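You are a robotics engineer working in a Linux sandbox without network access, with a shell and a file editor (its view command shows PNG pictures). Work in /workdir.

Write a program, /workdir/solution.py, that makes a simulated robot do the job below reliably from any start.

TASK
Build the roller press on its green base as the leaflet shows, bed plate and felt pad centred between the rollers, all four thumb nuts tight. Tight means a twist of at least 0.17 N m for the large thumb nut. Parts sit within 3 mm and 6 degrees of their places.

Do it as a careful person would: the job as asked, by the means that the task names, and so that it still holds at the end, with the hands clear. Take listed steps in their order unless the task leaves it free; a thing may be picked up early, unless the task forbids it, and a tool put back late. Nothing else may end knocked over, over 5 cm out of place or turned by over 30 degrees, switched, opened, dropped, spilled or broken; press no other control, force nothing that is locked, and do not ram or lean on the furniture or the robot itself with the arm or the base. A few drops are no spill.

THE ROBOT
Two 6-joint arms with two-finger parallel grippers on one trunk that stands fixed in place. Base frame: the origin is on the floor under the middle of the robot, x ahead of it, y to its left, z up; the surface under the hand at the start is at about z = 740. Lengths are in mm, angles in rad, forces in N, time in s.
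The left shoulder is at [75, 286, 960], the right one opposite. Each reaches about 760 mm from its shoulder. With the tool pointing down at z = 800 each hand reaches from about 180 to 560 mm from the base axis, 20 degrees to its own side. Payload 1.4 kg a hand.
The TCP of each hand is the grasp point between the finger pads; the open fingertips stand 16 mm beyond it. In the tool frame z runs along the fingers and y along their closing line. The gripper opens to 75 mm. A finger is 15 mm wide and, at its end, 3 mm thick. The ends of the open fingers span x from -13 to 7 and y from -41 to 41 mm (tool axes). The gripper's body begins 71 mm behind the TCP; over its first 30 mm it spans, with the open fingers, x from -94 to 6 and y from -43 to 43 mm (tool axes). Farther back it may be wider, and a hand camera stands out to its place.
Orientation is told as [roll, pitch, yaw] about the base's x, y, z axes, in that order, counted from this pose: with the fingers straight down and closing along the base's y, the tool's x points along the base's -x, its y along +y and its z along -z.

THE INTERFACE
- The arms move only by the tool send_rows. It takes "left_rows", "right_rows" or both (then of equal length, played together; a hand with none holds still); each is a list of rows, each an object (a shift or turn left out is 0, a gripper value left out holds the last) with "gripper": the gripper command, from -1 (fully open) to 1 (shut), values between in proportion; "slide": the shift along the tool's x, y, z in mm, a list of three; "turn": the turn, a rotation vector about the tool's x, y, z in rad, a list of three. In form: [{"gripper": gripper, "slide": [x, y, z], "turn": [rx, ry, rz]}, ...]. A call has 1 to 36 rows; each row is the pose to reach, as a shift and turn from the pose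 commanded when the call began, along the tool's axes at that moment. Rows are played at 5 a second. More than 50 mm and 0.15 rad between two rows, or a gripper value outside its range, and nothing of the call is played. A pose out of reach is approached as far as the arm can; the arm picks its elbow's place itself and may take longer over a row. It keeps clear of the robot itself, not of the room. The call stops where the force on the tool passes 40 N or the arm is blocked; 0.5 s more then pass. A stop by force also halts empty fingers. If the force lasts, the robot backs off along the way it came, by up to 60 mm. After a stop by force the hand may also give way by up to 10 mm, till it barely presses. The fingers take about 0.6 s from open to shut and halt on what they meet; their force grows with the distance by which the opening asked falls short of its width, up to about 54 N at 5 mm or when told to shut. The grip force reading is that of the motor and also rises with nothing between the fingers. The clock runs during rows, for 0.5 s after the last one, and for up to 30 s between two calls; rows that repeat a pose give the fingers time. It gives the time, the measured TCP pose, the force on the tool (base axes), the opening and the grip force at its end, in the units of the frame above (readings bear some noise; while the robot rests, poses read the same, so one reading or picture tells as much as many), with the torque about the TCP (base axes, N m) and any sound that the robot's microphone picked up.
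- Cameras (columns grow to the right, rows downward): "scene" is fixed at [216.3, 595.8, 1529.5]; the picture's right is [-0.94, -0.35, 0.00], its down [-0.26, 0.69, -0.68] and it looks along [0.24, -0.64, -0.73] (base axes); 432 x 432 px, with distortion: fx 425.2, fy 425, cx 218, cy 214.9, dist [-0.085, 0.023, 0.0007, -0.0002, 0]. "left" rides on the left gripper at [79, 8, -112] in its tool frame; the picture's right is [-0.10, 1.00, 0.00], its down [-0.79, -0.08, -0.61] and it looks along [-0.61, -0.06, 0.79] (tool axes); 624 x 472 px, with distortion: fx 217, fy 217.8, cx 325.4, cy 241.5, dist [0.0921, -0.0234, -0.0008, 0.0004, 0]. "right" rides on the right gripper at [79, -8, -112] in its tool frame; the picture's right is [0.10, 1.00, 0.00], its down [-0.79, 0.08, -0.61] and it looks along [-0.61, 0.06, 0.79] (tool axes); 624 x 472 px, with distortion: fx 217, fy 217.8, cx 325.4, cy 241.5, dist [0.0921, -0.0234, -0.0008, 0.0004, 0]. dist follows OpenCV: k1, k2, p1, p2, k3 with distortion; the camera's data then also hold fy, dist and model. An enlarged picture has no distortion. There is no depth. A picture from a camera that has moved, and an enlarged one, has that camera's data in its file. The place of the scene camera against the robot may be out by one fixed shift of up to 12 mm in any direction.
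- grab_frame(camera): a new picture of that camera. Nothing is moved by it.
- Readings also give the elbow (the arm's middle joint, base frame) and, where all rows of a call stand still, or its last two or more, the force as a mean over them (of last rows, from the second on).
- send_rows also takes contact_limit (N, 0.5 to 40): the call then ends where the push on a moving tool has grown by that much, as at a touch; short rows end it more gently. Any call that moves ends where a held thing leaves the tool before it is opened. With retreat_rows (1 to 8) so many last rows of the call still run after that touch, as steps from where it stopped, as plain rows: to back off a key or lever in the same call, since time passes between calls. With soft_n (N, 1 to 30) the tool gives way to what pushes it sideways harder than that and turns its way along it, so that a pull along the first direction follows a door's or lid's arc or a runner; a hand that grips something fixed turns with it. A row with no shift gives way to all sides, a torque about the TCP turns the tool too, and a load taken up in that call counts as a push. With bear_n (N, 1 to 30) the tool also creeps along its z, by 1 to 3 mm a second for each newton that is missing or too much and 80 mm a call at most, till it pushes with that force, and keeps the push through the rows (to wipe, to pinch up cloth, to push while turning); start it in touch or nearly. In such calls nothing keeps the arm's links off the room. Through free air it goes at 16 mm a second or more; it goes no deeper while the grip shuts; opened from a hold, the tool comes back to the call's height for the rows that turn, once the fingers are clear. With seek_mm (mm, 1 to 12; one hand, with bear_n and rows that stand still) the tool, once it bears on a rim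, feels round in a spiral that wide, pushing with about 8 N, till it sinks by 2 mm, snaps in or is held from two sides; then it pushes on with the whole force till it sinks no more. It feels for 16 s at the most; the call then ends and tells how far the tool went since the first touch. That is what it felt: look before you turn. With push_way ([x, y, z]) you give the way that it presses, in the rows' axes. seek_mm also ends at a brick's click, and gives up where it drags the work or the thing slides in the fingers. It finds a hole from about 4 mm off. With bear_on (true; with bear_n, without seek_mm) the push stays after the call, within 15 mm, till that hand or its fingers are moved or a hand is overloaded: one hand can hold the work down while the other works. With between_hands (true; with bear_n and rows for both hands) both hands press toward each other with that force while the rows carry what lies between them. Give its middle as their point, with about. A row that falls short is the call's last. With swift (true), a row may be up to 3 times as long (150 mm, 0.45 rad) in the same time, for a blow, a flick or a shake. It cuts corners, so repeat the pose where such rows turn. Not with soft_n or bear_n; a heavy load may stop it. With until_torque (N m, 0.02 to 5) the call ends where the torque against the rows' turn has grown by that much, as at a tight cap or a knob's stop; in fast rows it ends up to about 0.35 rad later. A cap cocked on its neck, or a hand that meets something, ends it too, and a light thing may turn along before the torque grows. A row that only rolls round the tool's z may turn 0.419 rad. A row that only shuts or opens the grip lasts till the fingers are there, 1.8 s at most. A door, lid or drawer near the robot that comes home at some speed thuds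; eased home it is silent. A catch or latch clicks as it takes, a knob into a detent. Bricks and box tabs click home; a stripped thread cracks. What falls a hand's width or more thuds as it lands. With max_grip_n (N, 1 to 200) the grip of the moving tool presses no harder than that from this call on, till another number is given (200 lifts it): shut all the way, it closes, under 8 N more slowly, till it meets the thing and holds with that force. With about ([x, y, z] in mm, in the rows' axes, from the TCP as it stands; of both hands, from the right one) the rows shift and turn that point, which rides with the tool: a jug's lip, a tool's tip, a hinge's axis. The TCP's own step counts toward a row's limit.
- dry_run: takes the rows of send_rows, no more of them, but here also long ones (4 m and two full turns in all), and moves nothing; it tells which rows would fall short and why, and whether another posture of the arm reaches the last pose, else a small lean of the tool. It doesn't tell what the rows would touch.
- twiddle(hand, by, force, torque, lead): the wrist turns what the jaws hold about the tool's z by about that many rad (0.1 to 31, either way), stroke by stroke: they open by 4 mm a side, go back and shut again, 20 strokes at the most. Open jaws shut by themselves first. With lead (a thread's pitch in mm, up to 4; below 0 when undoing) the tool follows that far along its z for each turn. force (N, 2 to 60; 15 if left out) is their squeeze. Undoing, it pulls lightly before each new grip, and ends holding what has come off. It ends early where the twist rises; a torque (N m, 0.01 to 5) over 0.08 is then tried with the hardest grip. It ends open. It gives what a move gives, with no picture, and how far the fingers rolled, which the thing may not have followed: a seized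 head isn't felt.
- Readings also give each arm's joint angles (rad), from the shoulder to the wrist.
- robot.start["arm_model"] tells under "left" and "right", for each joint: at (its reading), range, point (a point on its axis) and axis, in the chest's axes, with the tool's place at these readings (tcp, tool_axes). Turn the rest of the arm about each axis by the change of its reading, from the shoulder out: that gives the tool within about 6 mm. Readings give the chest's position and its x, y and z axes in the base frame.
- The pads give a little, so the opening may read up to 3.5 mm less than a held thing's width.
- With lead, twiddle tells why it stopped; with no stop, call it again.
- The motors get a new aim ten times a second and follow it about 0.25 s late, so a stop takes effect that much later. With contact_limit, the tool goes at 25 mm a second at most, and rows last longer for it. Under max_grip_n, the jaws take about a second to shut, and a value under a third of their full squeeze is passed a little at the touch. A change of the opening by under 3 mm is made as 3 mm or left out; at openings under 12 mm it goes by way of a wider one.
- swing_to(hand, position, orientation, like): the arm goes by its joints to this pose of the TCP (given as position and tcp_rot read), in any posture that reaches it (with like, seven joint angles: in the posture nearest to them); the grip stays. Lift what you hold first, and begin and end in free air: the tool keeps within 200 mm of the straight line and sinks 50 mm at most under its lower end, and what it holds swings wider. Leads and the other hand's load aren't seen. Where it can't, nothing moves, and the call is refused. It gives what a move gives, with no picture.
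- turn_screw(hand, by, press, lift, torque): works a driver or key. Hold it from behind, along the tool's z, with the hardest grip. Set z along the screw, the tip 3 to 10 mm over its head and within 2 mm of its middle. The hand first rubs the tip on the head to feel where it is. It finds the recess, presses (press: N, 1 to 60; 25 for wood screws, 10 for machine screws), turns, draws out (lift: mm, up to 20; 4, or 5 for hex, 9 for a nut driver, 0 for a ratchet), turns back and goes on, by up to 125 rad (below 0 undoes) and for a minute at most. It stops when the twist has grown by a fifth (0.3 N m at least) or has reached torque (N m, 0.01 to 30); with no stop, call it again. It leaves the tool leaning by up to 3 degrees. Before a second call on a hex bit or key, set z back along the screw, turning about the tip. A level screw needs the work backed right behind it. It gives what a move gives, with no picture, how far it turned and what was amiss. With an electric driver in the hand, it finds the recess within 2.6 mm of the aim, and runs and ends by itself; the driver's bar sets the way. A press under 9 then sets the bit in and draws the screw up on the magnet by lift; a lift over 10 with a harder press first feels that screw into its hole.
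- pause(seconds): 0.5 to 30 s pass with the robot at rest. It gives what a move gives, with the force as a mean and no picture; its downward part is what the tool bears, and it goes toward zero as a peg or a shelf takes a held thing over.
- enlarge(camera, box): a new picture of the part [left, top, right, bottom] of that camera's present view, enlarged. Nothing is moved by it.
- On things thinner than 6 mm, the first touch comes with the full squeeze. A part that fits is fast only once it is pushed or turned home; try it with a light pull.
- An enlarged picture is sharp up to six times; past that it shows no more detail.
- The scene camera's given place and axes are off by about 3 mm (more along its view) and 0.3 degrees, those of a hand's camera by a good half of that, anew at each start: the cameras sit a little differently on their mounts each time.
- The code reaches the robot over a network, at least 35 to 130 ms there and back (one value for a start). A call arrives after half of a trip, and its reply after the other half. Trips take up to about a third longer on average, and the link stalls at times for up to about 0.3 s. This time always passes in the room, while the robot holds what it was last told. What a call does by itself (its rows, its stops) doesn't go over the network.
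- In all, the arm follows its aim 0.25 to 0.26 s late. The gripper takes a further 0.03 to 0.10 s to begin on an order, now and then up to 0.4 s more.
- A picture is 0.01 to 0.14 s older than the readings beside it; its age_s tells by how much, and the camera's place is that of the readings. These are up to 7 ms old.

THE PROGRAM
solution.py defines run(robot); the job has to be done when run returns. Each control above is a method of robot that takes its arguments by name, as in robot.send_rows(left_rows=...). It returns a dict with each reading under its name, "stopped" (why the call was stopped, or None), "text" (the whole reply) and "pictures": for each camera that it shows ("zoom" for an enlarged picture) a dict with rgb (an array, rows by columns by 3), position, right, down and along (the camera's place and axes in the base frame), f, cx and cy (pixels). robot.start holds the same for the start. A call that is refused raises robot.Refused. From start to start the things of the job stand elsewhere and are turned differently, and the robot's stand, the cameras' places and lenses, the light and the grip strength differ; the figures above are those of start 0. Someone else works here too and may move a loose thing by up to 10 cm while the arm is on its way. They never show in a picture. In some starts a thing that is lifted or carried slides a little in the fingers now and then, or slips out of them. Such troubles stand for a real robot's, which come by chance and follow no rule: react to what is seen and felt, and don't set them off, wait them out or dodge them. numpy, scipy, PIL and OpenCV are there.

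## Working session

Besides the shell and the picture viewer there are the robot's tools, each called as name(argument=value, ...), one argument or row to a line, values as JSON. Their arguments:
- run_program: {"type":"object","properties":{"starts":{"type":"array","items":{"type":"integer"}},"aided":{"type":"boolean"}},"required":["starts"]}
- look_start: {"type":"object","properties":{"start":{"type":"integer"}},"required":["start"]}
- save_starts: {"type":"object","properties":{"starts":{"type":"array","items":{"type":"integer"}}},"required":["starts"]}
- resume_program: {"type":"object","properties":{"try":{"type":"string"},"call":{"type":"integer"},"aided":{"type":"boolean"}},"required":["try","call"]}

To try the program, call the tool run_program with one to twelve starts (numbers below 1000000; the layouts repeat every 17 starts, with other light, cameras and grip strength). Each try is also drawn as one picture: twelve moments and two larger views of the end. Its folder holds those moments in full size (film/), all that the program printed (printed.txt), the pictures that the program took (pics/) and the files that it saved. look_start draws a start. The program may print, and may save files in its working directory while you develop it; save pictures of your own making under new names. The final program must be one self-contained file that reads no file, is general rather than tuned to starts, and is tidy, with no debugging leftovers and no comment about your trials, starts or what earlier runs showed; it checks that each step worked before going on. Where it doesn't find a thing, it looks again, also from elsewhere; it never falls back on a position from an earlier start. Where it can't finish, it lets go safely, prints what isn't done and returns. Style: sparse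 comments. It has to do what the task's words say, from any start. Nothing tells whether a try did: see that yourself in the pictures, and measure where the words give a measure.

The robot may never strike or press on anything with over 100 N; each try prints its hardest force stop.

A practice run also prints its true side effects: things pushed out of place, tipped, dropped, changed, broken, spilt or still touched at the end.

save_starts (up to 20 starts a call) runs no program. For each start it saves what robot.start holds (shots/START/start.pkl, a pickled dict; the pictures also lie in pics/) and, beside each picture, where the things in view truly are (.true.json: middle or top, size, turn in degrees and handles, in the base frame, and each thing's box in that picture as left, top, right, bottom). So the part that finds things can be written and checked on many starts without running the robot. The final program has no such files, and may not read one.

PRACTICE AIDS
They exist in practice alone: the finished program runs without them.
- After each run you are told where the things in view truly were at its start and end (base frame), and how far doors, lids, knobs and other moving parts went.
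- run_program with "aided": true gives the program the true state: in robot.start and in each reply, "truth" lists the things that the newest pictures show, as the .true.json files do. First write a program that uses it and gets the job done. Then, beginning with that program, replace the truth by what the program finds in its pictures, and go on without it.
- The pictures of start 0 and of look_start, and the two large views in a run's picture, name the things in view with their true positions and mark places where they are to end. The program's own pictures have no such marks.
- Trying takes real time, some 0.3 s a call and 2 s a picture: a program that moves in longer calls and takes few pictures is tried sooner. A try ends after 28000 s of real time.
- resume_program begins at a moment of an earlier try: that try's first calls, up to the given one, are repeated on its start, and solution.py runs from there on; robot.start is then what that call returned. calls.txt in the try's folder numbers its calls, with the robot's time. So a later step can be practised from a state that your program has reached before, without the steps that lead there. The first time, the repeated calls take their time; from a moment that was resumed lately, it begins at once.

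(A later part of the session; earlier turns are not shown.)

```bash
cd /workdir; sed -n 341,670p src/h_*.py
```

```text
            B, view = self.sight_base(arm)
            place = self.measure(arm, part, view, B)
            if place is not None and norm((place - meant)[:3, 3]) < (25 if kind in SHEETS else 3):
                self.built[part] = seat
                return
        if place is None:
            self.bench.things.remove(part)
            self.lose(part)
        else:
            part.pose = self.base.pose @ place
        raise Trouble(f'the {kind.name} is not in its place')

    def centre(self):
        """Measures the plate and the felt from above and shifts them till both lie in the middle."""
        sheets = [t for t in self.built if t.kind in SHEETS]
        for attempt in range(6):
            arm = self.look_at(carry(self.base.pose, BED), 270)
            if arm is None:
                raise Trouble('no sight of the plate')
            B, view = self.sight_base(arm)
            for part in sheets[::-1]:
                place = self.measure(arm, part, view, B)
                if place is None:
                    raise Trouble(f'the {part.kind.name} is not to be made out')
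                part.pose = self.base.pose @ place
                note('  sheet', place[:3, 3], np.sin(heading(place)))
                check(self, arm, part, 'centre')
            astray = [t for t in sheets if norm((t.pose - self.base.pose)[:2, 3]) > 1.7 + 0.15 * attempt
                      or abs(np.sin(heading(t.pose) - heading(self.base.pose))) > 0.07]
            if not astray:
                return
            self.adjust(astray[0])
        raise Trouble('the plate and the felt are not centred')

    def adjust(self, part):
        """Shifts a sheet that lies on the press to the middle, by what was measured."""
        kind, top = part.kind, STUD_TOP + 15 - self.built[part][Z, 3]
        start = Stop(self.arms, self.bench, part, part.pose, np.linspace(0, top, 5))
        cost, moves = cheapest(start, [start], [], kind.risks)
        note(' adjust', cost, describe(moves))
        if not moves:
            raise Trouble(f'no way to shift the {kind.name}')
        arm, _, choice = moves[0][:3]
        opening, width = start.openings[choice], start.widths[choice]
        place, G = (inv(self.base.pose) @ T for T in (part.pose, start.tools[choice]))
        seat = shift(0, 0, place[Z, 3]) @ turn(Z, PI * (place[X, X] < 0))
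        if kind is FELT:
            G = raised(G, place[Z, 3] - kind.half[Z] - carry(G, hand_points(width))[:, Z].min())
        self.travel(arm, arm.solve(raised(self.base.pose @ G, top)), opening)
        B, tip = self.sight_base(arm)[0], np.array([0, 0, 12.])
        arm.glide(arm.solve(raised(B @ G, np.linspace(top, 0, 6))), step=16)
        for _ in range(4):
            arm.align(B @ G, tip, [1.5, 1, .6, .03, .03, .02], heading(B), 5)
            arm.grip(0, max_grip_n=kind.squeeze)
            note('   gripped', arm.width, *np.split(to_vector(inv(B @ G) @ arm.tool()), 2))
            if -3 < arm.width - width < 0.8:
                held = inv(G) @ place
                held[[X, Z], 3] = (inv(arm.tool()) @ B @ place)[[X, Z], 3]
                arm.load = kind.mass
                T = raised(B @ seat @ inv(held), 1.5)
                arm.line(T)
                arm.align(T, held[:3, 3], np.r_[SLOP[kind], 1, .02, .02, .02], heading(B))
                note('   moved', *np.split(to_vector(inv(B @ seat) @ arm.tool() @ held), 2))
                break
            G = raised(G, 1.7 * np.sign(arm.width - width))
            arm.grip(opening)
        arm.load, part.pose = 0., self.base.pose @ seat
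        arm.grip(opening)
        arm.glide(arm.solve(raised(arm.tool(), np.linspace(0, top, 6)[1:])), step=16)

    def convey(self, parts, goals):
        """Takes one of these parts the cheapest way to one of its goals. Gives the last move, which is still to be ended."""
        kind = parts[0].kind
        for relayed in (False, True):
            cost, moves, part = min((plan(self.arms, self.bench, t, goals(t), relayed) + (t,) for t in parts), key=lambda p: p[0])
            if cost < GOOD.get(kind, 6):
                break
        note(' plan', cost, part.pose[:3, 3], describe(moves))
        if not moves:
            self.fetch(parts[RNG.integers(len(parts))], goals)
            raise Trouble(f'the {kind.name} lay awkwardly')
        for arm, start, taking, stop, leaving in moves:
            part.pose = part.pose @ kind.twins[start.twins[taking]]
            self.pick(arm, part, *start.pinch(taking))
            if stop is moves[-1][3]:
                return arm, part, stop, leaving
            self.put(arm, part, stop, leaving)

    def fetch(self, part, goals):
        """Gets a part out of an awkward place, or a thing beside it out of the way."""
        arm = self.look_at(carry(part.pose, part.kind.corners), 120 + 100 * (1 + (part.kind in PROPPED)))
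        if arm and self.refit(arm, part) > 5:
            return
        gaps = {t: t.gap(part.kind, part.pose, 3) for t in self.loose() if t.kind not in PROPPED and t is not part}
        beside = sorted((t for t in gaps if gaps[t] < 70), key=gaps.get)
        bare = Bench([t for t in self.bench.things if t not in beside], self.bench.board, self.bench.half)
        things = [part] + [t for t in beside if gaps[t] < 30]
        for _, start, choice, _, _ in plan(self.arms, bare, part, goals(part), True)[1][:1] if beside else ():
            T = lifted(start.tools[choice], start.heights)
            things.insert(0, min(beside, key=lambda t: min(clearance(T, start.openings[choice], [t]).min(), gaps[t])))
        for thing in things:
            cost, arm, pinch = odd_grasp(self.arms, self.bench, thing)
            if cost < 14:
                note(' fetch', thing.kind.name, cost, arm.name, pinch[1:], pads(pinch[0]), np.degrees(np.arccos(-(thing.pose @ pinch[0])[Z, Z])))
                self.pick(arm, thing, *pinch)
                return self.lay_down(arm, [thing])
        self.drag(part)

    def drag(self, part):
        """Presses on a part that can't be taken and draws it nearer."""
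        arm, T, way = drag_way(self.arms, self.bench, part)
        if arm:
            note(' drag', arm.name, way, T[:3, 3], np.degrees(np.arccos(-T[Z, Z])), arm.solve(T))
            self.travel(arm, arm.solve(raised(T, 25)), 30)
            T = inv(part.pose) @ T
            self.refit(arm, part)
            T = part.pose @ T
            arm.grip(0)
            arm.line(raised(T, 5), step=12)
            arm.align(raised(T, 4), FINGER[0, 0] * AXES[Z], [1.5, 1.5, 2, .05, .05, .05], tries=5)
            arm.load = -0.2 - part.kind.mass
            arm.line(T, step=12)
            note('   pressed', (arm.tool() - T)[:3, 3], arm.get('wrist_force'))
            arm.line(shift(*way) @ T, T, step=10)
            note('   dragged', (arm.tool() - shift(*way) @ T)[:3, 3], arm.get('wrist_force'))
            arm.load = 0.
            arm.line(raised(arm.tool(), 30), step=20)
        self.take_off(part)
        part.pose = shift(*way) @ part.pose if arm else part.pose
        self.lose(part)

    def loose(self):
        return [t for t in self.bench.parts() if t is not self.base and t not in self.built]

    def deliver(self, kind, seat):
        """Takes a loose part of this kind to a seat."""
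        if self.bench.clutter or all(t.kind is not kind for t in self.loose()):
            self.survey()
        loose = [t for t in self.loose() if t.kind is kind]
        if not loose:
            raise Trouble(f'no {kind.name} is to be found')
        arm, part, stop, choice = self.convey(loose, lambda t: seat_stops(self.arms, self.bench, t, self.base.pose, seat))
        self.mount(arm, part, stop, choice, seat)
        self.verify(arm, part, seat)

    def tighten(self, nut):
        """Runs a nut down stroke by stroke and pulls it tight."""
        nut.pose = self.base.pose @ self.built[nut]
        arm, tools = strokes(self.arms, self.bench, nut)
        if arm is None:
            raise Trouble('no room to turn a nut')
        self.turned.setdefault(nut, 0.)
        if nut in self.tight:
            tools = tools[max(0, len(tools) // 2 - 4):][:9]
        at, own = len(tools) // 2, inv(self.base.pose) @ tools
        self.travel(arm, arm.solve(raised(tools[at], 35)), 40)
        tools = self.sight_base(arm)[0] @ own
        note(' strokes', arm.name, STROKE_STEP * (len(tools) - 1), round(np.degrees(np.arccos(-tools[0, Z, Z]))))
        stopped, good, squeeze, trim, limit = nut in self.tight, 0, 40, 1., self.turned[nut] + 60
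        arm.line(raised(tools[at], 5), step=12)
        while good < 2:
            if self.turned[nut] > limit:
                raise Trouble('a nut does not get tight')
            way = raised(tools, 5 * max(0, 1 - self.turned[nut] / 35))
            arm.glide(arm.solve(raised(way[max(at - 1, 0)::-1], trim)), step=110, swift=True, hold=1)
            # Fingertips that rub on the bar would feign a tight nut.
            low = (way[0] - arm.tool())[Z, 3]
            trim = np.clip(trim + 0.6 * low, -4, 9)
            if abs(low) > (1.5 if stopped else 3):
                arm.align(way[0], PADS, [3, 3, 1, .06, .06, .2], tries=4)
            arm.grip(0, max_grip_n=squeeze if stopped else 40)
            if abs(arm.width - 22.5) > 2.5:
                raise Trouble('the fingers missed a nut')
            if stopped:
                arm.glide(arm.solve(way[1:5]), step=25, hold=3)
                at, twist = 4, arm.get('torque')[Z]
                stopped, good, squeeze = twist > 0.2, (good + 1) * (twist > 0.3), 200 if twist < 0.34 else squeeze
                note('    pull', low, (arm.tool() - tools[at])[:3, 3], arm.get('torque'), good, squeeze)
            else:
                arm.load = -0.25 * (self.turned[nut] < 3)
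                stopped = arm.glide(arm.solve(way[1:]), step=90, swift=True, hold=1, until_torque=0.18)
                arm.load = 0.
                at = np.abs(to_vector(inv(tools) @ arm.tool())[:, 3:]).sum(1).argmin()
                note('    stroke', self.turned[nut] + STROKE_STEP * max(at, 2), low, (arm.tool() - tools[at])[:3, 3], arm.get('torque'))
            self.turned[nut] += STROKE_STEP * max(at, 2)
            arm.grip(40)
        arm.line(raised(arm.tool(), 40), step=16)
        check(self, arm, nut, 'tight')
        self.tight.add(nut)

    def draw_near(self):
        """Slides the base nearer with both hands, if it stands far off."""
        goal = site(self.arms, self.bench, self.base)
        note(' site', goal is not None and (goal - self.base.pose)[:2, 3])
        if goal is None:
            return
        reserved = sweeping(self.base, goal)
        for part in in_the_way(self.bench, self.base, goal):
            self.put(*self.convey([part], lambda t: resting_stops(self.arms, self.bench, t, t.kind.rests[:1], reserved)))
        B, grips = self.base.pose, {arm: wall_grip(arm, self.bench, self.base, goal) for arm in self.arms}
        if any(G is None for G in grips.values()):
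            return
        for arm, G in grips.items():
            (self.drive if arm.side < 0 else self.travel)(arm, arm.solve(raised(B @ G, 80)), 28)
            T = self.sight_base(arm)[0] @ G
            arm.glide(arm.solve(raised(T, np.array([60, 40, 22]))), step=20)
            arm.align(raised(T, 22), [0, 0, 12.], [1.5, 1.5, 3, .03, .03, .03], tries=3)
            arm.line(T, step=12)
            arm.grip(0, max_grip_n=200)
            if abs(arm.width - 9.6) > 3:
                raise Trouble('the fingers missed the wall of the base')
            grips[arm] = inv(B) @ arm.tool()

        def lead(poses, load):
            aims = {}
            for arm, G in grips.items():
                arm.load, q = load, arm.solve(poses @ G)
                aims[arm] = (q + arm.droop(q) + LAG * np.tanh((q[-1] - arm.q) / 0.005))[np.r_[:len(q), -1, -1]]
            perform(aims)
            return between(*(arm.tool() @ inv(G) for arm, G in grips.items()), 0.5)

        now = lead(raised(B, np.linspace(0, 5, 4)), 0.9)
        now = lead(raised(between(B, goal, np.linspace(0, 1, 22)), 5), 0.9)
        self.move_base(now)
        lead(raised(self.base.pose, np.zeros(2)), 0.)
        perform({arm: [arm.ease()] * 3 for arm in grips}, 28, 1)
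        for arm in grips:
            arm.line(raised(arm.tool(), 80), step=20)
        self.drive(arm, arm.parked())
        arm = self.look_at(carry(self.base.pose, BASE_CORNERS), 300)
        self.move_base(self.sight_base(arm)[0])
        note(' slid', (self.base.pose - B)[:2, 3])

    def free_hands(self):
        """Gets the hands clear and empty."""
        for arm in self.arms:
            if arm.held and not arm.pinch:
                self.lose(Thing(arm.held.kind, arm.tool() @ arm.held.pose))
                arm.held = None
            if not arm.held:
                arm.load = 0.
                arm.grip(max(arm.width + 6, 16))
            T = arm.tool()
            rise = BOARD + STUD_TOP + 50 - carry(T, hand_points(arm.width))[:, Z].min()
            if rise > 5:
                arm.glide(arm.solve(raised(T, np.linspace(0, rise, 8)[1:])), step=20)
            arm.unsure = True
        for arm in self.arms:
            if arm.held:
                self.lay_down(arm)

    def recover(self):
        """Frees the hands after a trouble, and finds what has gone astray."""
        self.free_hands()
        if self.base_lost:
            self.find_base()
        if self.last_seen:
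            places, self.last_seen = self.last_seen, []
            self.search(places, expected=True)

    def lay_down(self, arm, avoid=()):
        """Puts the held part on a free spot, on the side that is now lowest."""
        kind, now = arm.held.kind, arm.tool() @ arm.held.pose
        ups = (np.array(kind.rests)[:, None] @ kind.twins)[..., Z, :3].reshape(-1, 3)
        up = now[:3, :3] @ ups[(ups @ now[Z, :3]).argmax()]
        now = to_pose(np.r_[0, 0, 0, np.cross(up, AXES[Z]) * np.arccos(min(up[Z], 1)) / max(norm(up[:2]), 1e-9)]) @ now
        low = min((carry(now, kind.cloud[:, :3])[:, Z] - kind.cloud[:, 3]).min(),
                  carry(now @ inv(arm.held.pose), hand_points(arm.width + 12))[:, Z].min() - 1)
        T = free_place(arm, self.bench, frame(now[:3, :3], [0, 0, BOARD + now[Z, 3] - low + 0.5]), avoid)
        self.travel(arm, arm.solve(raised(T, HOVER)))
        self.set_down(arm, Thing(kind, now), T, min(arm.width + 12, 75))

    def persist(self, step, *arguments, tries=10):
        """Does a step, and again after a trouble."""
        for attempt in range(tries):
            note('STEP', step.__name__, getattr(arguments[0], 'name', '') if arguments else '', max(a.reply['clock'] for a in self.arms))
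            try:
                if attempt:
                    self.recover()
                return step(*arguments)
            except (Trouble, self.robot.Refused) as trouble:
                note(' TROUBLE', trouble)
                if attempt == tries - 1:
                    raise Trouble(trouble) from None

    def prepare(self):
        for arm in self.arms:
            arm.swing(arm.parked())
        self.bench.clutter = 90
        for step in (self.find_base, self.calibrate, self.survey):
            self.persist(step, tries=3)

    def build(self):
        if not self.built:
            try:
                self.persist(self.draw_near, tries=4)
            except Trouble:
                self.recover()
        flip = turn(Z, PI * (self.base.pose[X, Y] < 0))
        for kind, seat in STEPS[len(self.built):]:
            self.persist(self.deliver, kind, flip @ seat)
            if kind in (PLATE, FELT, PLAIN):
                self.persist(self.centre, tries=4)
            if kind is NUT:
                self.persist(self.tighten, list(self.built)[-1], tries=4)
        for nut in list(self.built)[-4:]:
            self.persist(self.tighten, nut, tries=4)
        self.persist(self.centre, tries=4)

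    def withdraw(self):
        self.free_hands()
        for arm in self.arms:
            self.drive(arm, arm.parked())

    def report(self, trouble):
        left = [kind.name for kind, _ in STEPS[len(self.built):]]
        print(f'Stopped: {trouble}. Not mounted: {", ".join(left) or "nothing"}. Nuts not tight: {4 - len(self.tight)}.')


def run(robot):
    builder = Builder(robot)
    try:
        builder.prepare()
        builder.build()
        print('The press is built.')
    except (Trouble, robot.Refused) as trouble:
        builder.report(trouble)
    for _ in range(3):
        with suppress(Trouble, robot.Refused):
            return builder.withdraw()
```

```bash
cd /workdir; cat src/f_*.py
```

```text
# ---------------------------------------------------------------- planning

NEVER, HOVER, RELAY, STROKE_STEP = 1e6, 45., 4., PI / 24
GOOD = {PLATE: 8, FELT: 9, RED: 8}


def strain(arm, T):
    """What it costs to work at these tool poses: for a stretched arm, joints near their ends and lean."""
    q = arm.solve(T, sag=False)
    free = slack(q)
    return np.where(free > 0.08, 12 * np.maximum(1.2 - q[..., 2], 0) ** 2 + 5 * np.maximum(0.25 - free, 0)
                    + 1.5 * (1 + T[..., Z, Z]), NEVER)


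def cramp(arm, T, width=75):
    """What it costs to come near the robot's own body."""
    q = arm.solve(T, sag=False)
    room = arm.room(q, width)
    return np.where((room > 6) & (slack(q) > 0.05), np.maximum(20 - room, 0) ** 2 / 50, NEVER)


def slant(T, point):
    """What it costs that the hand's camera sees a point from the side, which blurs its distance."""
    sight = carry(T, [79, 0, -112]) - point
    return np.minimum(1.5 * (sight[..., :2] ** 2).sum(-1) / np.maximum(sight[..., Z], 1) ** 2, 3)


def rises(kind, seat):
    """Heights above its seat that a part passes on its way down over the studs."""
    return np.linspace(0, STUD_TOP + 8 - seat[Z, 3] + kind.half[Z], 5)


def pads(T):
    return carry(T, PADS)


def pinch_cost(gap):
    return np.where(gap > 1.5, np.maximum(8 - gap, 0) ** 2 / 12, NEVER)


def twisted(T, twist, point):
    """Poses turned by rotation vectors about points."""
    p = np.moveaxis(point, -1, 0)
    return shift(*p) @ to_pose(np.concatenate([0 * twist, twist], -1)) @ shift(*-p) @ T


def twists(T, skew, tilt):
    """Rotation vectors that turn the closing lines of these tool poses sideways and up."""
    up = tilt[:, None] * unit(np.cross(T[:, :3, Y], AXES[Z]))
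    return to_vector(turn(Z, skew) @ to_pose(np.c_[0 * up, up]))[:, 3:]


def twist_cost(kind, G, width, skew, tilt):
    """What it costs that the fingers must turn a part their way; near its end it would escape."""
    needed = 9 / np.cos(skew) + width / 2 * np.abs(np.tan(skew)) + 2
    return 0.15 * width * (np.abs(skew) + np.abs(tilt)) + (skew != 0) * (1 + NEVER * (np.abs(pads(G)[:, X]) + needed > kind.half[X]))


class Stop:
    """A pose in which a part is taken or left, with the cost for each arm, twin of the part and grasp.
    turns: by how much the fingers may close askew and aslant."""

    def __init__(self, arms, bench, part, pose, heights=(0, HOVER), drop=None, extra=0., turns=((0., 0.),)):
        self.arms, self.bench, self.part, self.pose, self.drop = arms, bench, part, pose, drop
        self.heights, kind = np.union1d(heights, [8]), part.kind
        R = pose @ kind.twins
        self.twins, self.grasps = np.tile(np.nonzero(R[:, Z, :3] @ kind.grasps[:, :3, Z].T < -0.45), len(turns))
        self.skews, tilts = np.repeat(turns, len(self.twins) // len(turns), 0).T
        T = R[self.twins] @ kind.grasps[self.grasps]
        self.twists = twists(T, self.skews, tilts)
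        self.tools = twisted(T, self.twists, pads(T))
        self.widths = kind.widths[self.grasps]
        self.costs = np.array([np.maximum(strain(arm, self.tools), strain(arm, raised(self.tools, heights[-1]))) for arm in arms])
        self.costs += extra + twist_cost(kind, kind.grasps[self.grasps], self.widths, self.skews, tilts)
        some = tilts != 0
        higher = raised(T[some], 1 + np.abs(tilts * self.widths)[some] / 2)
        self.costs[:, some] += NEVER * (kind.insecurity(inv(R[self.twins[some]]) @ higher, kind.half)[1] < 8)
        self.costs += slant(self.tools, pose[:3, 3]) * (0.3 if drop is None else 1) + NEVER * (self.widths > 60) * (drop is not None)
        for width in np.unique(kind.widths):
            some = (self.costs.min(0) < NEVER) & (self.widths == width)
            self.costs[:, some] += pinch_cost(bench.headroom(self.tools[some], width + 6))
        self.openings = np.zeros(len(self.tools))

    def best(self):
        table = np.full((len(self.arms), len(self.part.kind.grasps)), NEVER)
        for row, cost in zip(table, self.costs):
            np.minimum.at(row, self.grasps, cost)
        return table.ravel()

    def pinch(self, choice):
        """The grasp in the part's frame, with its width, the opening and the turn that the fingers give the part."""
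        kind = self.part.kind
        return kind.grasps[self.grasps[choice]], self.widths[choice], self.openings[choice], self.twists[choice]

    def choose(self, a, grasp):
        return np.where(self.grasps == grasp, self.costs[a], 2 * NEVER).argmin()

    def check(self, rest):
        """Adds what a close look shows to the choices that promise most, given what the rest of the way costs."""
        total = (self.costs + rest.reshape(len(self.arms), -1)[:, self.grasps]).min(0) + NEVER * (self.openings > 0)
        batch, kind = np.argsort(total)[:min(40, np.sum(total < total.min() + 2))], self.part.kind
        others, own = [t for t in self.bench.things if t is not self.part], [Thing(kind, self.pose)]
        for width, skew in set(zip(self.widths[batch], self.skews[batch])):
            some = batch[(self.widths[batch] == width) & (self.skews[batch] == skew)]
            T = lifted(self.tools[some], self.heights) if self.drop is None else shift(0, 0, self.heights)[:, None] @ self.tools[some]

            def gap(opening, things):
                return clearance(T.reshape(-1, 4, 4), opening, things, 8).reshape(T.shape[:2]).min(0)

            if self.drop is None:
                openings = np.minimum(width + np.array([24, 11]) + 30 * abs(skew), 75)
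                costs = np.array([risk + pinch_cost(gap(w, others))
                                  + NEVER * ((gap(w, own) < 1) | (self.bench.headroom(T[0], w) < 6.5))
                                  for w, risk in zip(openings, (0, 0.7))])
            else:
                openings, shut = np.minimum(width + np.array([14, 6]), 75), gap(width, others)
                costs = np.array([risk + pinch_cost(np.minimum(gap(w, others) + 2, shut)) for w, risk in zip(openings, (0, 0.3))])
            if skew:
                U = spun(self.pose, skew, pads(T[0]))
                costs += NEVER * (np.min([t.gap(kind, U, 3) for t in others], 0) < 3)
                costs += NEVER * (self.bench.sunk(kind, U) > max(self.bench.sunk(kind, self.pose), 0) + 2)
            self.openings[some] = openings[costs.argmin(0)]
            for cost, arm in zip(self.costs, self.arms):
                cost[some] += costs.min(0) + cramp(arm, T, openings[0]).max(0)


def cheapest(start, goals, relays, risks):
    """The cheapest chain of up to four moves, each as (arm, stop, choice, next stop, choice), and its cost."""
    stops, first = [start] + goals + relays, 1 + len(goals)
    table, risks = np.array([s.best() for s in stops]), np.tile(risks, len(start.arms))
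    while True:
        togo, levels = np.r_[NEVER, np.zeros(len(goals)), np.full(len(relays), NEVER)], []
        for _ in range(4 if relays else 1):
            leave = table + togo[:, None]
            total = table + leave.min(0) + risks
            levels.append((total.argmin(1), leave.argmin(0), leave.min(0)))
            togo = np.r_[NEVER, np.zeros(len(goals)), total.min(1)[first:] + RELAY]
        cost, at, moves, sure = total[0].min(), 0, [], True
        if cost >= NEVER:
            return NEVER, []
        for choice, target, onward in levels[::-1]:
            a, grasp = divmod(choice[at], len(start.part.kind.grasps))
            move, to = [start.arms[a]], target[choice[at]]
            for k, rest in ((at, onward + risks), (to, table[at] + risks)):
                move += [stops[k], stops[k].choose(a, grasp)]
                if not stops[k].openings[move[-1]]:
                    stops[k].check(rest)
                    table[k], sure = stops[k].best(), False
            moves.append(move)
            at = to
            if at < first:
                break
        if sure:
            return cost, moves


def free_spots(bench, part, things, count=14):
    """Places on the board with the most room round them, spread over the arms' common reach."""
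    P = np.array([(x, y, BOARD + 5) for x in range(250, 520, 15) for y in range(-360, 361, 15)], float)
    room = np.min([bench.inward(P) + 25] + [t.kind.shape.distance(carry(inv(t.pose), P)) for t in things], 0)
    worth = np.where(room > min(part.kind.radius, 45) + 14, np.minimum(room, part.kind.radius + 45) - 0.05 * np.abs(P[:, Y])
                     - 0.05 * np.abs(P[:, X] - 370), -NEVER)
    spots = []
    while len(spots) < count and worth.max() > -NEVER:
        spots.append(P[worth.argmax()] - [0, 0, 5])
        worth[norm(P[:, :2] - spots[-1][:2], axis=1) < 55] = -NEVER
    return spots


def resting_stops(arms, bench, part, rests, reserved=()):
    kind, stops, things = part.kind, [], [t for t in bench.things if t is not part or t.kind in PROPPED] + list(reserved)
    for spot, rest in itertools.product(free_spots(bench, part, things), rests):
        for yaw in np.arange(6) * PI / 6 if kind not in (SPACER, NUT) else [0]:
            pose = shift(*spot) @ turn(Z, yaw) @ rest
            gap = min(t.gap(kind, pose, 3) for t in things)
            if gap > 12 and bench.inward(carry(pose, kind.corners)).min() > 6:
                stops.append(Stop(arms, bench, part, pose, extra=1.0 * (rest[Z, 3] > 22)))
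    return stops


def free_place(arm, bench, pose, avoid=()):
    """The tool pose at which the held part, lying as in this pose over the origin, has most room on the board."""
    kind, n, things = arm.held.kind, 8000, bench.things + list(avoid)
    P = shift(RNG.uniform(250, 560, n), RNG.uniform(-420, 480, n)) @ turn(Z, RNG.uniform(-PI, PI, n)) @ pose
    T = P @ inv(arm.held.pose)
    cost = sum(strain(arm, U) for U in (T, raised(T, HOVER))) + 0.01 * np.abs(P[:, X, 3] - 400)
    cost += np.maximum(8 - bench.inward(carry(P, kind.corners)).min(1), 0) * min(1, 20 / kind.radius)
    P, T, cost = (c[np.argsort(cost)[:1500]] for c in (P, T, cost))
    gaps = np.array([t.gap(kind, P, 5) for t in things])
    cost += 0.1 * np.maximum([[35 + 25 * (t.kind in PROPPED)] for t in things] - gaps, 0).max(0) + 4 * np.maximum(8 - gaps.min(0), 0)
    T, cost = (c[np.argsort(cost)[:150]] for c in (T, cost))
    cost += 4 * np.maximum(8 - clearance(T, min(arm.width + 12, 75), bench.things), 0) + cramp(arm, T) + cramp(arm, raised(T, HOVER))
    return T[cost.argmin()]


def seat_stops(arms, bench, part, base, seat):
    kind = part.kind
    return [Stop(arms, bench, part, raised(base @ seat, drop), rises(kind, raised(seat, drop)), drop, 0.25 * drop * (kind is not NUT))
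            for drop in ((THREAD,) if kind is NUT else (0, 3, 6, 10))]


def plan(arms, bench, part, goals, relayed):
    """Moves that bring a part to one of the goals, straight or by way of other places."""
    kind, relays, turns = part.kind, [], [(0., 0.)]
    if relayed:
        rests = kind.rests[:1] if part.pose[Z, Z] > 0.9 or kind not in BARS else kind.rests
        relays = resting_stops(arms, bench, part, rests)
        if kind in BARS:
            turns = [(skew, 0.) for skew in (0, -.25, .25, -.5, .5)]
        elif kind in SHEETS:
            turns = list(itertools.product((0, -.12, .12, -.2, .2, -.26, .26), (0, -.08, .08) if kind is PLATE else (0,)))
    return cheapest(Stop(arms, bench, part, part.pose, turns=turns), goals, relays, kind.risks)


def odd_grasp(arms, bench, part):
    """The best of many chance grasps, for a part that lies too awkwardly for the usual ones: cost, arm and pinch.
    The fingers may close askew or aslant, and so turn the part their way."""
    kind, n, best = part.kind, 20000, (NEVER, None, None)
    others, sunk = [t for t in bench.things if t is not part], max(bench.sunk(kind, part.pose), 0)
    for (closing, half, spots, _, risk), skew in itertools.product(kind.faces, np.arange(-4, 5) / 5):
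        width, plane = 2 * np.abs(closing[:3, Y]) @ half, 1 - np.abs(closing[:3, Y])
        opening = min(width / np.cos(skew) + 11 + 24 * abs(np.tan(skew)), 75)
        if abs(skew) * width > 14 or skew and kind not in BARS + SHEETS:
            continue
        tips = (spots[RNG.integers(len(spots), size=n)] + RNG.uniform(-1, 1, (n, 3)) * np.minimum(half + 9, 24)) * plane
        G = shift(*tips.T) @ closing @ turn(Y, RNG.uniform(-PI, PI, n)) @ shift(0, 0, -FINGER[0, 0])
        twins = kind.twins[RNG.integers(len(kind.twins), size=n)]
        keep = (part.pose @ twins @ G)[:, Z, Z] < -0.45
        G, twins = G[keep], twins[keep]
        T = part.pose @ twins @ G
        tilt = (RNG.uniform(-7, 7, len(T)) / opening - T[:, Z, Y]) * (RNG.uniform(size=len(T)) < 0.7)
        tilt = np.clip(tilt, -6 / width, 6 / width)
        poor, count = kind.insecurity(inv(part.pose @ twins) @ raised(T, 1 + np.abs(tilt) * width / 2), half)
        cost = risk + 1.5 * poor + NEVER * (count < 4) + twist_cost(kind, G, width, skew, tilt) + 10 * max(abs(skew) - 0.6, 0)
        twist = twists(T, skew, tilt)
        T = twisted(T, twist, pads(T))
        strains = np.array([np.maximum(strain(arm, T), strain(arm, lifted(T, HOVER))) for arm in arms])
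        points = np.vstack([hand_points(opening), hand_points(width)[:32]])
        H = carry(T, points)
        room = (H[..., Z] - bench.ground(H) - np.clip(-0.06 * points[:, Z], 0, 3)).min(1)
        cost += strains.min(0) + np.where(room > -0.5, 0.4 * np.maximum(2.5 - room, 0) ** 2, NEVER)
        for i in np.argsort(cost)[:300]:
            if cost[i] < best[0]:
                arm, path = arms[strains[:, i].argmin()], lifted(T[i], np.array([0, 8, HOVER]))
                turned = spun(part.pose, skew * np.array([0.5, 1]), pads(T[i]))
                gap = clearance(path, opening, [part], 8).min()
                if gap > 1 and bench.sunk(kind, turned).max() < sunk + 2 and (
                        not skew or min(t.gap(kind, turned, 3).min() for t in others) > 2):
                    total = (cost[i] + cramp(arm, path, opening).max() + 0.3 * max(4 - gap, 0)
                             + pinch_cost(clearance(path, opening, others, 8).min()))
                    best = min(best, (total, arm, (twins[i] @ G[i], width, opening, twist[i])), key=lambda b: b[0])
    return best


def drag_way(arms, bench, part):
    """The best of many chance ways to drag a part nearer under the shut fingers: arm, first tool pose and shift.
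    A corner of the fingertips hooks into a bar's hole."""
    kind, R, n, best = part.kind, part.pose[:3, :3], 3000, (NEVER, None, None, None)
    others, sunk = [t for t in bench.things if t is not part], max(bench.sunk(kind, part.pose), 0)
    hole = 26 * R[:, X] * (kind in BARS and abs(R[Z, Z]) > 0.8)
    for arm, length, way in itertools.product(arms, (140, 100, 60), turn(Z, np.arange(72) * PI / 36)[:, :3, X]):
        moved, out = shift(*np.outer(np.linspace(10, length, 8), way).T) @ part.pose, (part.pose - arm.foot)[:2, 3]
        far, top = norm(out + length * way[:2]), np.abs(R[Z]).argmax()
        spot = part.pose[:3, 3] + np.sign(hole @ way) * hole + np.sign(R[Z, top]) * kind.half[top] * R[:, top]
        climb = (BOARD - TABLE + 3) * (not part.flat and bench.inward(spot) > max(bench.inward(part.pose[:3, 3]), -12))
        if (far > norm(out) - 10 or 0.3 * far > best[0] or bench.sunk(kind, moved).max() > sunk + climb + 2
                or min(t.gap(kind, moved, 3).min() for t in others) < 4):
            continue
        T = (turn(Z, np.arctan2(out[Y], out[X]) + RNG.normal(0, 0.4, n)) @ turn(Y, -RNG.uniform(0, 1.1, n))
             @ turn(Z, RNG.uniform(-2.2, 2.2, n)) @ DOWN)
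        tips = carry(T, hand_points(0)[:8])
        lowest = tips[..., 2:] < tips[..., 2:].min(1, keepdims=True) + 1.5
        T = shift(*(spot - (tips * lowest).sum(1) / lowest.sum(1)).T) @ T
        paths = np.array([raised(T, 25), T, shift(*length / 2 * way) @ T, shift(*length * way) @ T])
        cost = strain(arm, paths).max(0) + pinch_cost(bench.headroom(paths, 0).min(0) - 5 + climb) + 0.3 * far
        cost += 3 * (np.abs(T[:, Z, X]) < 0.4)
        for i in np.argsort(cost)[:20]:
            if cost[i] < best[0] and clearance(raised(T[i:i + 1], 4), 0, [part], 8).min() > 1.5:
                total = cost[i] + cramp(arm, paths[:, i], 0).max() + pinch_cost(clearance(paths[:, i], 0, others, 8).min())
                best = min(best, (total, arm, T[i], length * way), key=lambda b: b[0])
    return best[1:]


def sweeping(base, goal):
    """The base at some places on its way to a goal."""
    return [Thing(BASE, B) for B in between(base.pose, goal, np.array([.25, .5, .75, 1]))]


def in_the_way(bench, base, goal):
    ghosts = sweeping(base, goal)
    return [t for t in bench.things if t is not base
            and min(g.gap(t.kind, t.pose, 4) for g in ghosts) < min(14, base.gap(t.kind, t.pose, 4) - 1)]


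def site(arms, bench, base):
    """Where the base is best to work on, of the places that both hands can bring it to; None if it may stay."""
    def reach(B):
        studs = carry(B, [(x, y, 0) for x, y in STUDS])
        far = np.array([norm(studs[:, :2] - arm.foot[:2, 3], axis=1) for arm in arms])
        return max(far.min(0).max(), 475) + 0.4 * max(far.max(), 550) + 0.05 * norm((B - base.pose)[:2, 3])

    best, least = None, reach(base.pose) - 10
    for goal in sorted((shift(x, y) @ base.pose for x in range(0, -151, -10) for y in range(-60, 61, 15)), key=reach):
        if reach(goal) < least and bench.inward(carry(goal, BASE.corners)).min() > 0:
            cost = reach(goal) + sum({NUT: 12, RED: 20, BLACK: 20, BRASS: 20, SPACER: 20}.get(t.kind, NEVER) for t in in_the_way(bench, base, goal))
            if cost < least and all(wall_grip(arm, bench, base, goal) is not None for arm in arms):
                best, least = goal, cost
    return best


def wall_grip(arm, bench, base, goal):
    """How an arm takes the base's wall on its side, in the base's frame."""
    side, near = arm.side * np.sign(base.pose[Y, X]), -np.sign(base.pose[X, Y])
    G = np.array([shift(72 * side, y * near, 45) @ turn(Z, yaw) @ turn(Y, pitch) @ DOWN @ shift(0, 0, -12)
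                  for y in (0, 8, 16) for yaw in (PI / 2, -PI / 2) for pitch in np.radians(np.arange(-54, 55, 6))])
    cost = sum(strain(arm, raised(B @ G, h)) for B in (base.pose, goal) for h in (0, 80)) + 0.1 * np.abs(G[:, Y, 3])
    cost += pinch_cost(np.min([bench.clearance(raised(base.pose @ G, h), 28) for h in (0, 20, 50)], 0))
    cost += NEVER * ~arm.allows(arm.solve(goal @ G))
    return G[cost.argmin()] if cost.min() < 30 else None


def strokes(arms, bench, nut):
    """The widest swing round a nut that an arm can make: the arm and its tool poses, clockwise."""
    angles, best = np.arange(0, 4 * PI, STROKE_STEP), (0., None, None)
    others = [t for t in bench.things if t is not nut]
    for arm, tilt in itertools.product(arms, np.radians([0, 8, 16, 24, 32, 40])):
        G = shift(0, 0, -1.5 + 5 * np.sin(tilt)) @ turn(Y, -tilt) @ DOWN @ shift(5 * np.tan(tilt), 0, -FINGER[0, 0])
        T = shift(*nut.pose[:3, 3]) @ turn(Z, -angles) @ G
        q = arm.solve(T)
        ok = arm.allows(q, 0.1) & (q[:, 2] > 0.75)
        ok[ok] = (clearance(T[ok], 40, others, 8) > 2) & arm.allows(arm.solve(raised(T[ok], 35)))
        runs = np.split(np.arange(len(T)), np.flatnonzero(~(ok[1:] & ok[:-1]) | (np.abs(np.diff(q, axis=0)).max(1) > 0.5)) + 1)
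        run = max(runs, key=len)
        run = run[max(0, len(run) - 28) // 2:][:28]
        worth = (angles[run[-1]] - angles[run[0]]) * (1 - 0.6 * tilt) * min(1, q[run, 2].min())
        if worth > best[0]:
            best = worth, arm, T[run]
    return best[1:]
```

```bash
cd /workdir; cat t12.py; cat devl.py; cat lq; ls runs | tail -15
```

```text
from devl import *
import json,glob
def pic(f):
    d=json.load(open(f)); d['rgb']=cv2.imread(f[:-5]+'.png')[...,::-1].copy(); return d
def replay(s,run='044',verbose=True):
    b=load(f'runs/{run}_start{s}/s0calibrate.ck',None)
    L=open(f'runs/{run}_start{s}/log.txt').read()
    n0,n1=[int(L.split(f'CHECKPOINT {k} call ')[1].split()[0]) for k in ('s0find_base','s0calibrate')]
    calls=[l.split() for l in open(f'runs/{run}_start{s}/calls.txt')]
    idx=[int(c[0]) for c in calls if c[3]=='enlarge']
    fs=sorted(glob.glob(f'runs/{run}_start{s}/pics/0??_zoom.json'))
    fs=[f for f,i in zip(fs,idx) if n0<i<=n1]
    who=[l.split()[1] for l in L.splitlines() if l.startswith('    calib')]
    sights=[]; prev={a:a.parked() for a in b.arms}
    for k,f in enumerate(fs):
        p=pic(f); arm=b.arms[who[k]=='right']; arm.q=joints(inv(arm.foot)@picture_pose(p)@inv(arm.mount)); arm.way=np.sign(arm.q-prev[arm]); prev[arm]=arm.q
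        v=View(p,arm.camera(),[(hand_shape(75),arm.tool(),1.5)])
        fit=max((Fit([v],BASE.shape,T) for T in sweep(v,BASE.shape,b.base.pose,.07*v.f,.04,keep=2)+[b.base.pose]),key=lambda f:f.score)
        if verbose: print(k,arm.name,os.path.basename(f)[:3],'%.2f'%fit.score,round(fit.count),(to_vector(inv(b.base.pose)@fit.pose)*[1,1,1,1e3,1e3,1e3]).round(1),arm.q.round(2),arm.way.astype(int))
        if fit.score>.62: sights.append(sight(arm,v,fit))
    return b,sights
if __name__=='__main__':
  for s in map(int,sys.argv[1:]):
    b,sights=replay(s)
    for a in b.arms: print(((a.faults-FAULTS)/FAULT_DOUBT).round(1).tolist())
    B,m=calibrate(b.arms,b.base.pose,sights); print(m.round(1),B[:3,3])
import sys,time,pickle,io,os
sys.path.insert(0,'/workdir')
from press import *
import press
np.set_printoptions(precision=3,suppress=True,linewidth=200)
def log(*a):
    with open('log.txt','a') as f: print(*a,file=f)
class Counter:
    def __init__(s,r,n=0): s.r=r; s.n=n; s.start=r.start; s.Refused=r.Refused; s.truth=r.start.get('truth'); s.last=r.start
    def __getattr__(s,k):
        f=getattr(s.r,k)
        def g(**kw):
            s.n+=1; o=f(**kw); s.last=o
            if o.get('truth'): s.truth=o['truth']
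            return o
        return g
KN={k.name:k for k in KINDS}
def save(name,robot,obj):
    class P(pickle.Pickler):
        def persistent_id(s,o):
            if isinstance(o,Counter): return 'robot'
            if isinstance(o,Kind) and KN.get(o.name) is o: return o.name
            if isinstance(o,Kind) and o.name=='stand': return 'stand:'+[k.name for k in PROPPED if PROPPED[k] is o][0]
    with open(name+'.ck','wb') as f: P(f).dump((robot.n,obj))
    log('CHECKPOINT',name,'call',robot.n)
def load(path,robot):
    class U(pickle.Unpickler):
        def persistent_load(s,p): return robot if p=='robot' else PROPPED[KN[p[6:]]] if p[:6]=='stand:' else KN[p]
    n,obj=U(open(path,'rb')).load()
    for a in getattr(obj,'arms',()):
        for k,v in dict(lag=LAG,bias=BIAS,before=a.q).items():
            if not hasattr(a,k): setattr(a,k,v)
    for k,v in dict(turned={},tight=set(),base_lost=False).items():
        if hasattr(obj,'arms') and not hasattr(obj,k): setattr(obj,k,v)
    if robot is not None:
        robot.n=n; d=os.path.dirname(path); k=int(d.split('start')[-1])
        robot.start=dict(pickle.load(open(f'/workdir/shots/{k%17}/start.pkl','rb')),truth=None)
    return obj
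def draw(v,items,others=(),scale=1.5):
    im=cv2.resize(v.rgb[...,::-1],None,fx=scale,fy=scale,interpolation=cv2.INTER_CUBIC)
    for sh,T in items:
        P,uv,n,L=v.edges(sh,T,others,4)
        if len(P)==0: continue
        d,w=v.match(uv,n,1.5)
        for (x,y),dd,ww in zip((uv+.5)*scale-.5,d,w): cv2.circle(im,(int(x*16),int(y*16)),12,(0,255,0) if abs(dd)<1 and ww>.2 else (255,0,255),-1,cv2.LINE_AA,4)
    return im
def pack(v): return dict(rgb=v.rgb,f=v.f,cx=v.centre[0],cy=v.centre[1],pose=v.pose,blockers=v.blockers)
def unpack(d): return View(d,d['pose'],d['blockers'])
def tpose(t): return shift(*t['centre'])@turn(Z,np.radians(t['yaw']))
def down(p,yaw=0,pitch=0,roll=0): return shift(*p)@turn(Z,yaw)@turn(Y,-pitch)@turn(X,roll)@DOWN
def park(a): return a.solve(down([270,440*a.side,1010],0.5*a.side,0.3))
def safe(a,q,zmin=905):
    path=np.linspace(a.aim,q,12); ok=carry(a.tool(path),HAND_CORNERS)[...,Z].min(1)
    if ok.min()>min(zmin,ok[0]-1,ok[-1]-1): return [q]
    m=(a.aim+q)/2; m[1]-=.25; return [m,q]
def over(a,q,things): return a.route(q,things)
def calib(robot,n=8):
    arms=[Arm(robot,h) for h in ('left','right')]
    t=[t for t in robot.start['truth'] if 'base' in t['name']][0]; B=tpose(t)@shift(0,0,-59)
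    for a in arms: a.swing(park(a))
    sights=[]; views=[]
    for a in arms:
        for k,q in enumerate(calibration_poses(a,B,n)):
            a.glide(safe(a,q),hold=3); wide=k<2
            v=a.look(carry(B,BASE_CORNERS),margin=40 if wide else 12); t0=time.process_time()
            c=sweep(v,BASE.shape,B,(0.22 if k==0 else 0.15 if k<3 else 0.07)*v.f,.2 if wide else .04,keep=6 if wide else 3)
            f=max((Fit([v],BASE.shape,U) for U in c),key=lambda f:f.score)
            views.append((pack(v),f.pose,a.name,a.q,a.way,a.log[-1]))
            if f.score>.62: sights.append(sight(a,v,f)); B,r=calibrate(arms,B,sights)
        a.glide(safe(a,park(a)))
    log('res',r.round(1)); log(B[:3,3],heading(B))
    return arms,B,sights,views
def viewposes(a,P,things,dist=(170,240),slant=(0,.9),n=4000,seed=1,elbow=.9):
    rng=np.random.default_rng(seed)
    spot=turn(Y,rng.uniform(-.3,.3,n))@turn(X,rng.uniform(.2,.6,n))
    eye=turn(Z,rng.uniform(-PI,PI,n))@turn(Y,rng.uniform(*slant,n))@shift(0,0,rng.uniform(*dist,n))@turn(X,PI)@turn(Z,rng.uniform(-PI,PI,n))
    T=shift(*P)@eye@inv(spot)@inv(a.mount); q,c=a.solve(T),carry(T,HAND_CORNERS)
    ok=np.flatnonzero(a.allows(q,.12)&(T[:,2,2]<-.4)&(q[:,2]>elbow))
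    ok=ok[clearance(T[ok],75,things)>25]
    return q[ok],unit(eye[ok,:3,3])
def truthmap(robot,B):
    t=[t for t in robot.start['truth'] if 'base' in t['name']][0]; return B@inv(tpose(t)@shift(0,0,-59))
def truththings(truth,M): return [Thing(KN[t['name']],M@tpose(t)@shift(0,0,-59*('base' in t['name']))@turn(X,PI/2*(t['tilt']>60))) for t in truth if t['name'] in KN]
def cube(P,r): return np.array(P)+r*np.array(list(itertools.product((1,-1),repeat=3)))

def err(a,T): return to_vector(a.tool())[:3]-T[:3,3], np.degrees(to_vector(inv(T)@a.tool())[3:])
def tr(robot,name):
    robot.grab_frame(camera='scene'); return [(t['centre'],t['yaw'],t['tilt']) for t in robot.truth if name in t['name']]
def fix(arms):
    for a in arms:
        for k,v in dict(load=0.,load_at=np.zeros(3),unsure=False,held=None).items():
            if not hasattr(a,k): setattr(a,k,v)
_n=[0]
def _show(view,kind,fit,others,tag):
    os.makedirs('dbg',exist_ok=True); _n[0]+=1; im=draw(view,[(kind.shape,fit.pose)],others,1)
    cv2.putText(im,'%d %s %s %.2f'%(_n[0],tag,kind.name,fit.score),(3,16),0,.6,(0,255,255),1); cv2.imwrite('dbg/%03d.jpg'%_n[0],im)
    pickle.dump((pack(view),kind.name,fit.pose,others,tag),open('dbg/%03d.pkl'%_n[0],'wb'))
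def _check(b,arm,part,tag):
    r=b.robot
    if not r.truth or tag=='turned' and np.random.rand()<.75: return
    r.grab_frame(camera=arm.name)
    B=[t for t in r.truth if 'base' in t['name']]
    if not B: return
    B=tpose(B[0])@shift(0,0,-59)
    for t in r.truth:
        p=carry(inv(B),t['centre'])
        if t['name']==part.kind.name and norm(p[:2]/[100,70])<1: log('     TRUTH',tag,p.round(1),t['yaw']-round(np.degrees(heading(B))),t['tilt'])
press.show=_show; press.check=_check
def desc(moves):
    o=[]
    for arm,s0,i0,s1,i1 in moves:
        f=lambda s,i:'%.0f°/%.2f'%(np.degrees(np.arccos(-s.tools[i][2,2])),arm.solve(s.tools[i])[2])
        o.append('%s w%.0f %s>%s%s'%(arm.name[0],s0.widths[i0],f(s0,i0),f(s1,i1),' d%d'%s1.drop if s1.drop else ''))
    return '; '.join(o)
def retruth(robot,b,part):
    for a in b.arms:
        if a.held: a.held,a.load=None,0.
    if part not in b.bench.things: b.bench.things.append(part)
    for a in b.arms: b.park(a)
    robot.grab_frame(camera='scene'); t=[t for t in robot.truth if 'base' in t['name']][0]; M=b.base.pose@inv(tpose(t)@shift(0,0,-59))
    c=[x for x in truththings(robot.truth,M) if x.kind is part.kind]
    if 'roller' in part.kind.name: c[0].pose=c[0].pose@turn(Z,PI/2)
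    part.pose=min(c,key=lambda x:norm(x.pose[:3,3]-part.pose[:3,3])).pose; log('RETRUTH',part.pose[:3,3])
def steps(robot,b,first,last):
    for k in range(first,last):
      for attempt in range(3):
        kind,seat=STEPS[k]; log('STEP',k,kind.name,max(a.reply['clock'] for a in b.arms)); 
        loose=[t for t in b.bench.things if t.kind is kind and norm(carry(inv(b.base.pose),t.pose[:3,3])[:2]/[100,60])>1]
        c,m,part=min((plan(b.arms,b.bench,p,seat_stops(b.arms,b.bench,p,b.base.pose,seat))+(p,) for p in loose[:2]),key=lambda x:x[0]); log('%.1f'%c,desc(m))
        try:
            for arm,s0,i0,s1,i1 in m:
                b.pick(arm,part,s0,i0)
                (b.put if s1.drop is None else b.mount)(arm,part,s1,i1)
            break
        except Trouble as e:
            log('TROUBLE',e)
            if 'free way' in str(e): save('fail',robot,b); raise
            retruth(robot,b,part)
      save('s%d'%(k+1),robot,b)

def report(robot,b):
    T=robot.start.get('truth')
    if not T: return
    M=truthmap(robot,b.base.pose)
    if M[0,0]<0: M=truthmap(robot,b.base.pose@turn(Z,PI))
    for t in b.bench.things[1:]:
        c=[x for x in T if x['name']==t.kind.name and norm(carry(M,x['centre'])-t.pose[:3,3])<30]
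        log(' FOUND',t.kind.name,t.pose[:3,3].round(),round(np.degrees(np.arccos(t.pose[2,2]))),t.flat,'%.2f'%t.rating,*[((t.pose[:3,3]-carry(M,x['centre'])).round(),x['tilt']) for x in c[:1]])
def guarded(f):
    import traceback
    def run(robot):
        try: f(robot)
        except Exception: log(traceback.format_exc()[-900:])
        import resource; log('USED',round(time.process_time()),'s',resource.getrusage(0).ru_maxrss//1024,'MB')
    return run
_persist=Builder.persist
def persist(self,step,*a,**k):
    try: _persist(self,step,*a,**k)
    except Exception: save('fail',self.robot,self); raise
    save('s%d%s'%(len(self.built),{'tighten':'t','centre':'c','draw_near':'d','deliver':''}.get(step.__name__,step.__name__)),self.robot,self)
def final(robot,b):
    T={}
    for cam in ('scene','left','right'):
        robot.grab_frame(camera=cam)
        for t in robot.truth or []: T[t['name'],tuple(t['centre'])]=t
    B=[t for t in T.values() if 'base' in t['name']]
    if not B: return
    B=tpose(B[0])@shift(0,0,-59); worst=[]
    for t in T.values():
        if t['name'] in KN and 'base' not in t['name']:
            p=carry(inv(B),t['centre']); d=min((p-carry(F@s,[0,0,0.]) for k,s in STEPS if k.name==t['name'] for F in HALF_TURN),key=norm)
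            worst.append((round(norm(d),1),t['name'][:9],d.round(1).tolist(),t['tilt']))
    log('FINAL',len(worst),sorted(worst)[::-1][:3])
Builder.persist=persist
def topview(b,name='tmp/m.png',extra=()):
    im=np.full((640,1100,3),255,np.uint8); f=lambda p:(int(560-p[1]),int(800-p[0]))
    c=carry(b.bench.board,np.c_[np.array([(1,1),(1,-1),(-1,-1),(-1,1)])*b.bench.half,np.zeros(4)])
    cv2.polylines(im,[np.array([f(p) for p in c])],True,(100,160,200),2)
    for t in list(b.bench.things)+list(extra):
        P=carry(t.pose,t.kind.cloud[:,:3])
        for p,r in zip(P,t.kind.cloud[:,3]): cv2.circle(im,f(p),int(r),(0,0,0) if t.kind.name!='stand' else (0,160,0),-1)
        cv2.putText(im,t.kind.name[:6],f(t.pose[:3,3]),0,.4,(0,0,255),1)
    cv2.imwrite(name,im)
#!/bin/sh
/workdir/lg "$1" ${2:-3} | grep -Ev "look|FOUND|calib|blob" | cut -c1-${3:-120}
043_start13
043_start14
043_start15
043_start2
044_start0
044_start11
044_start12
044_start14
044_start15
044_start16
044_start2
044_start4
044_start7
044_start8
044_start9
```

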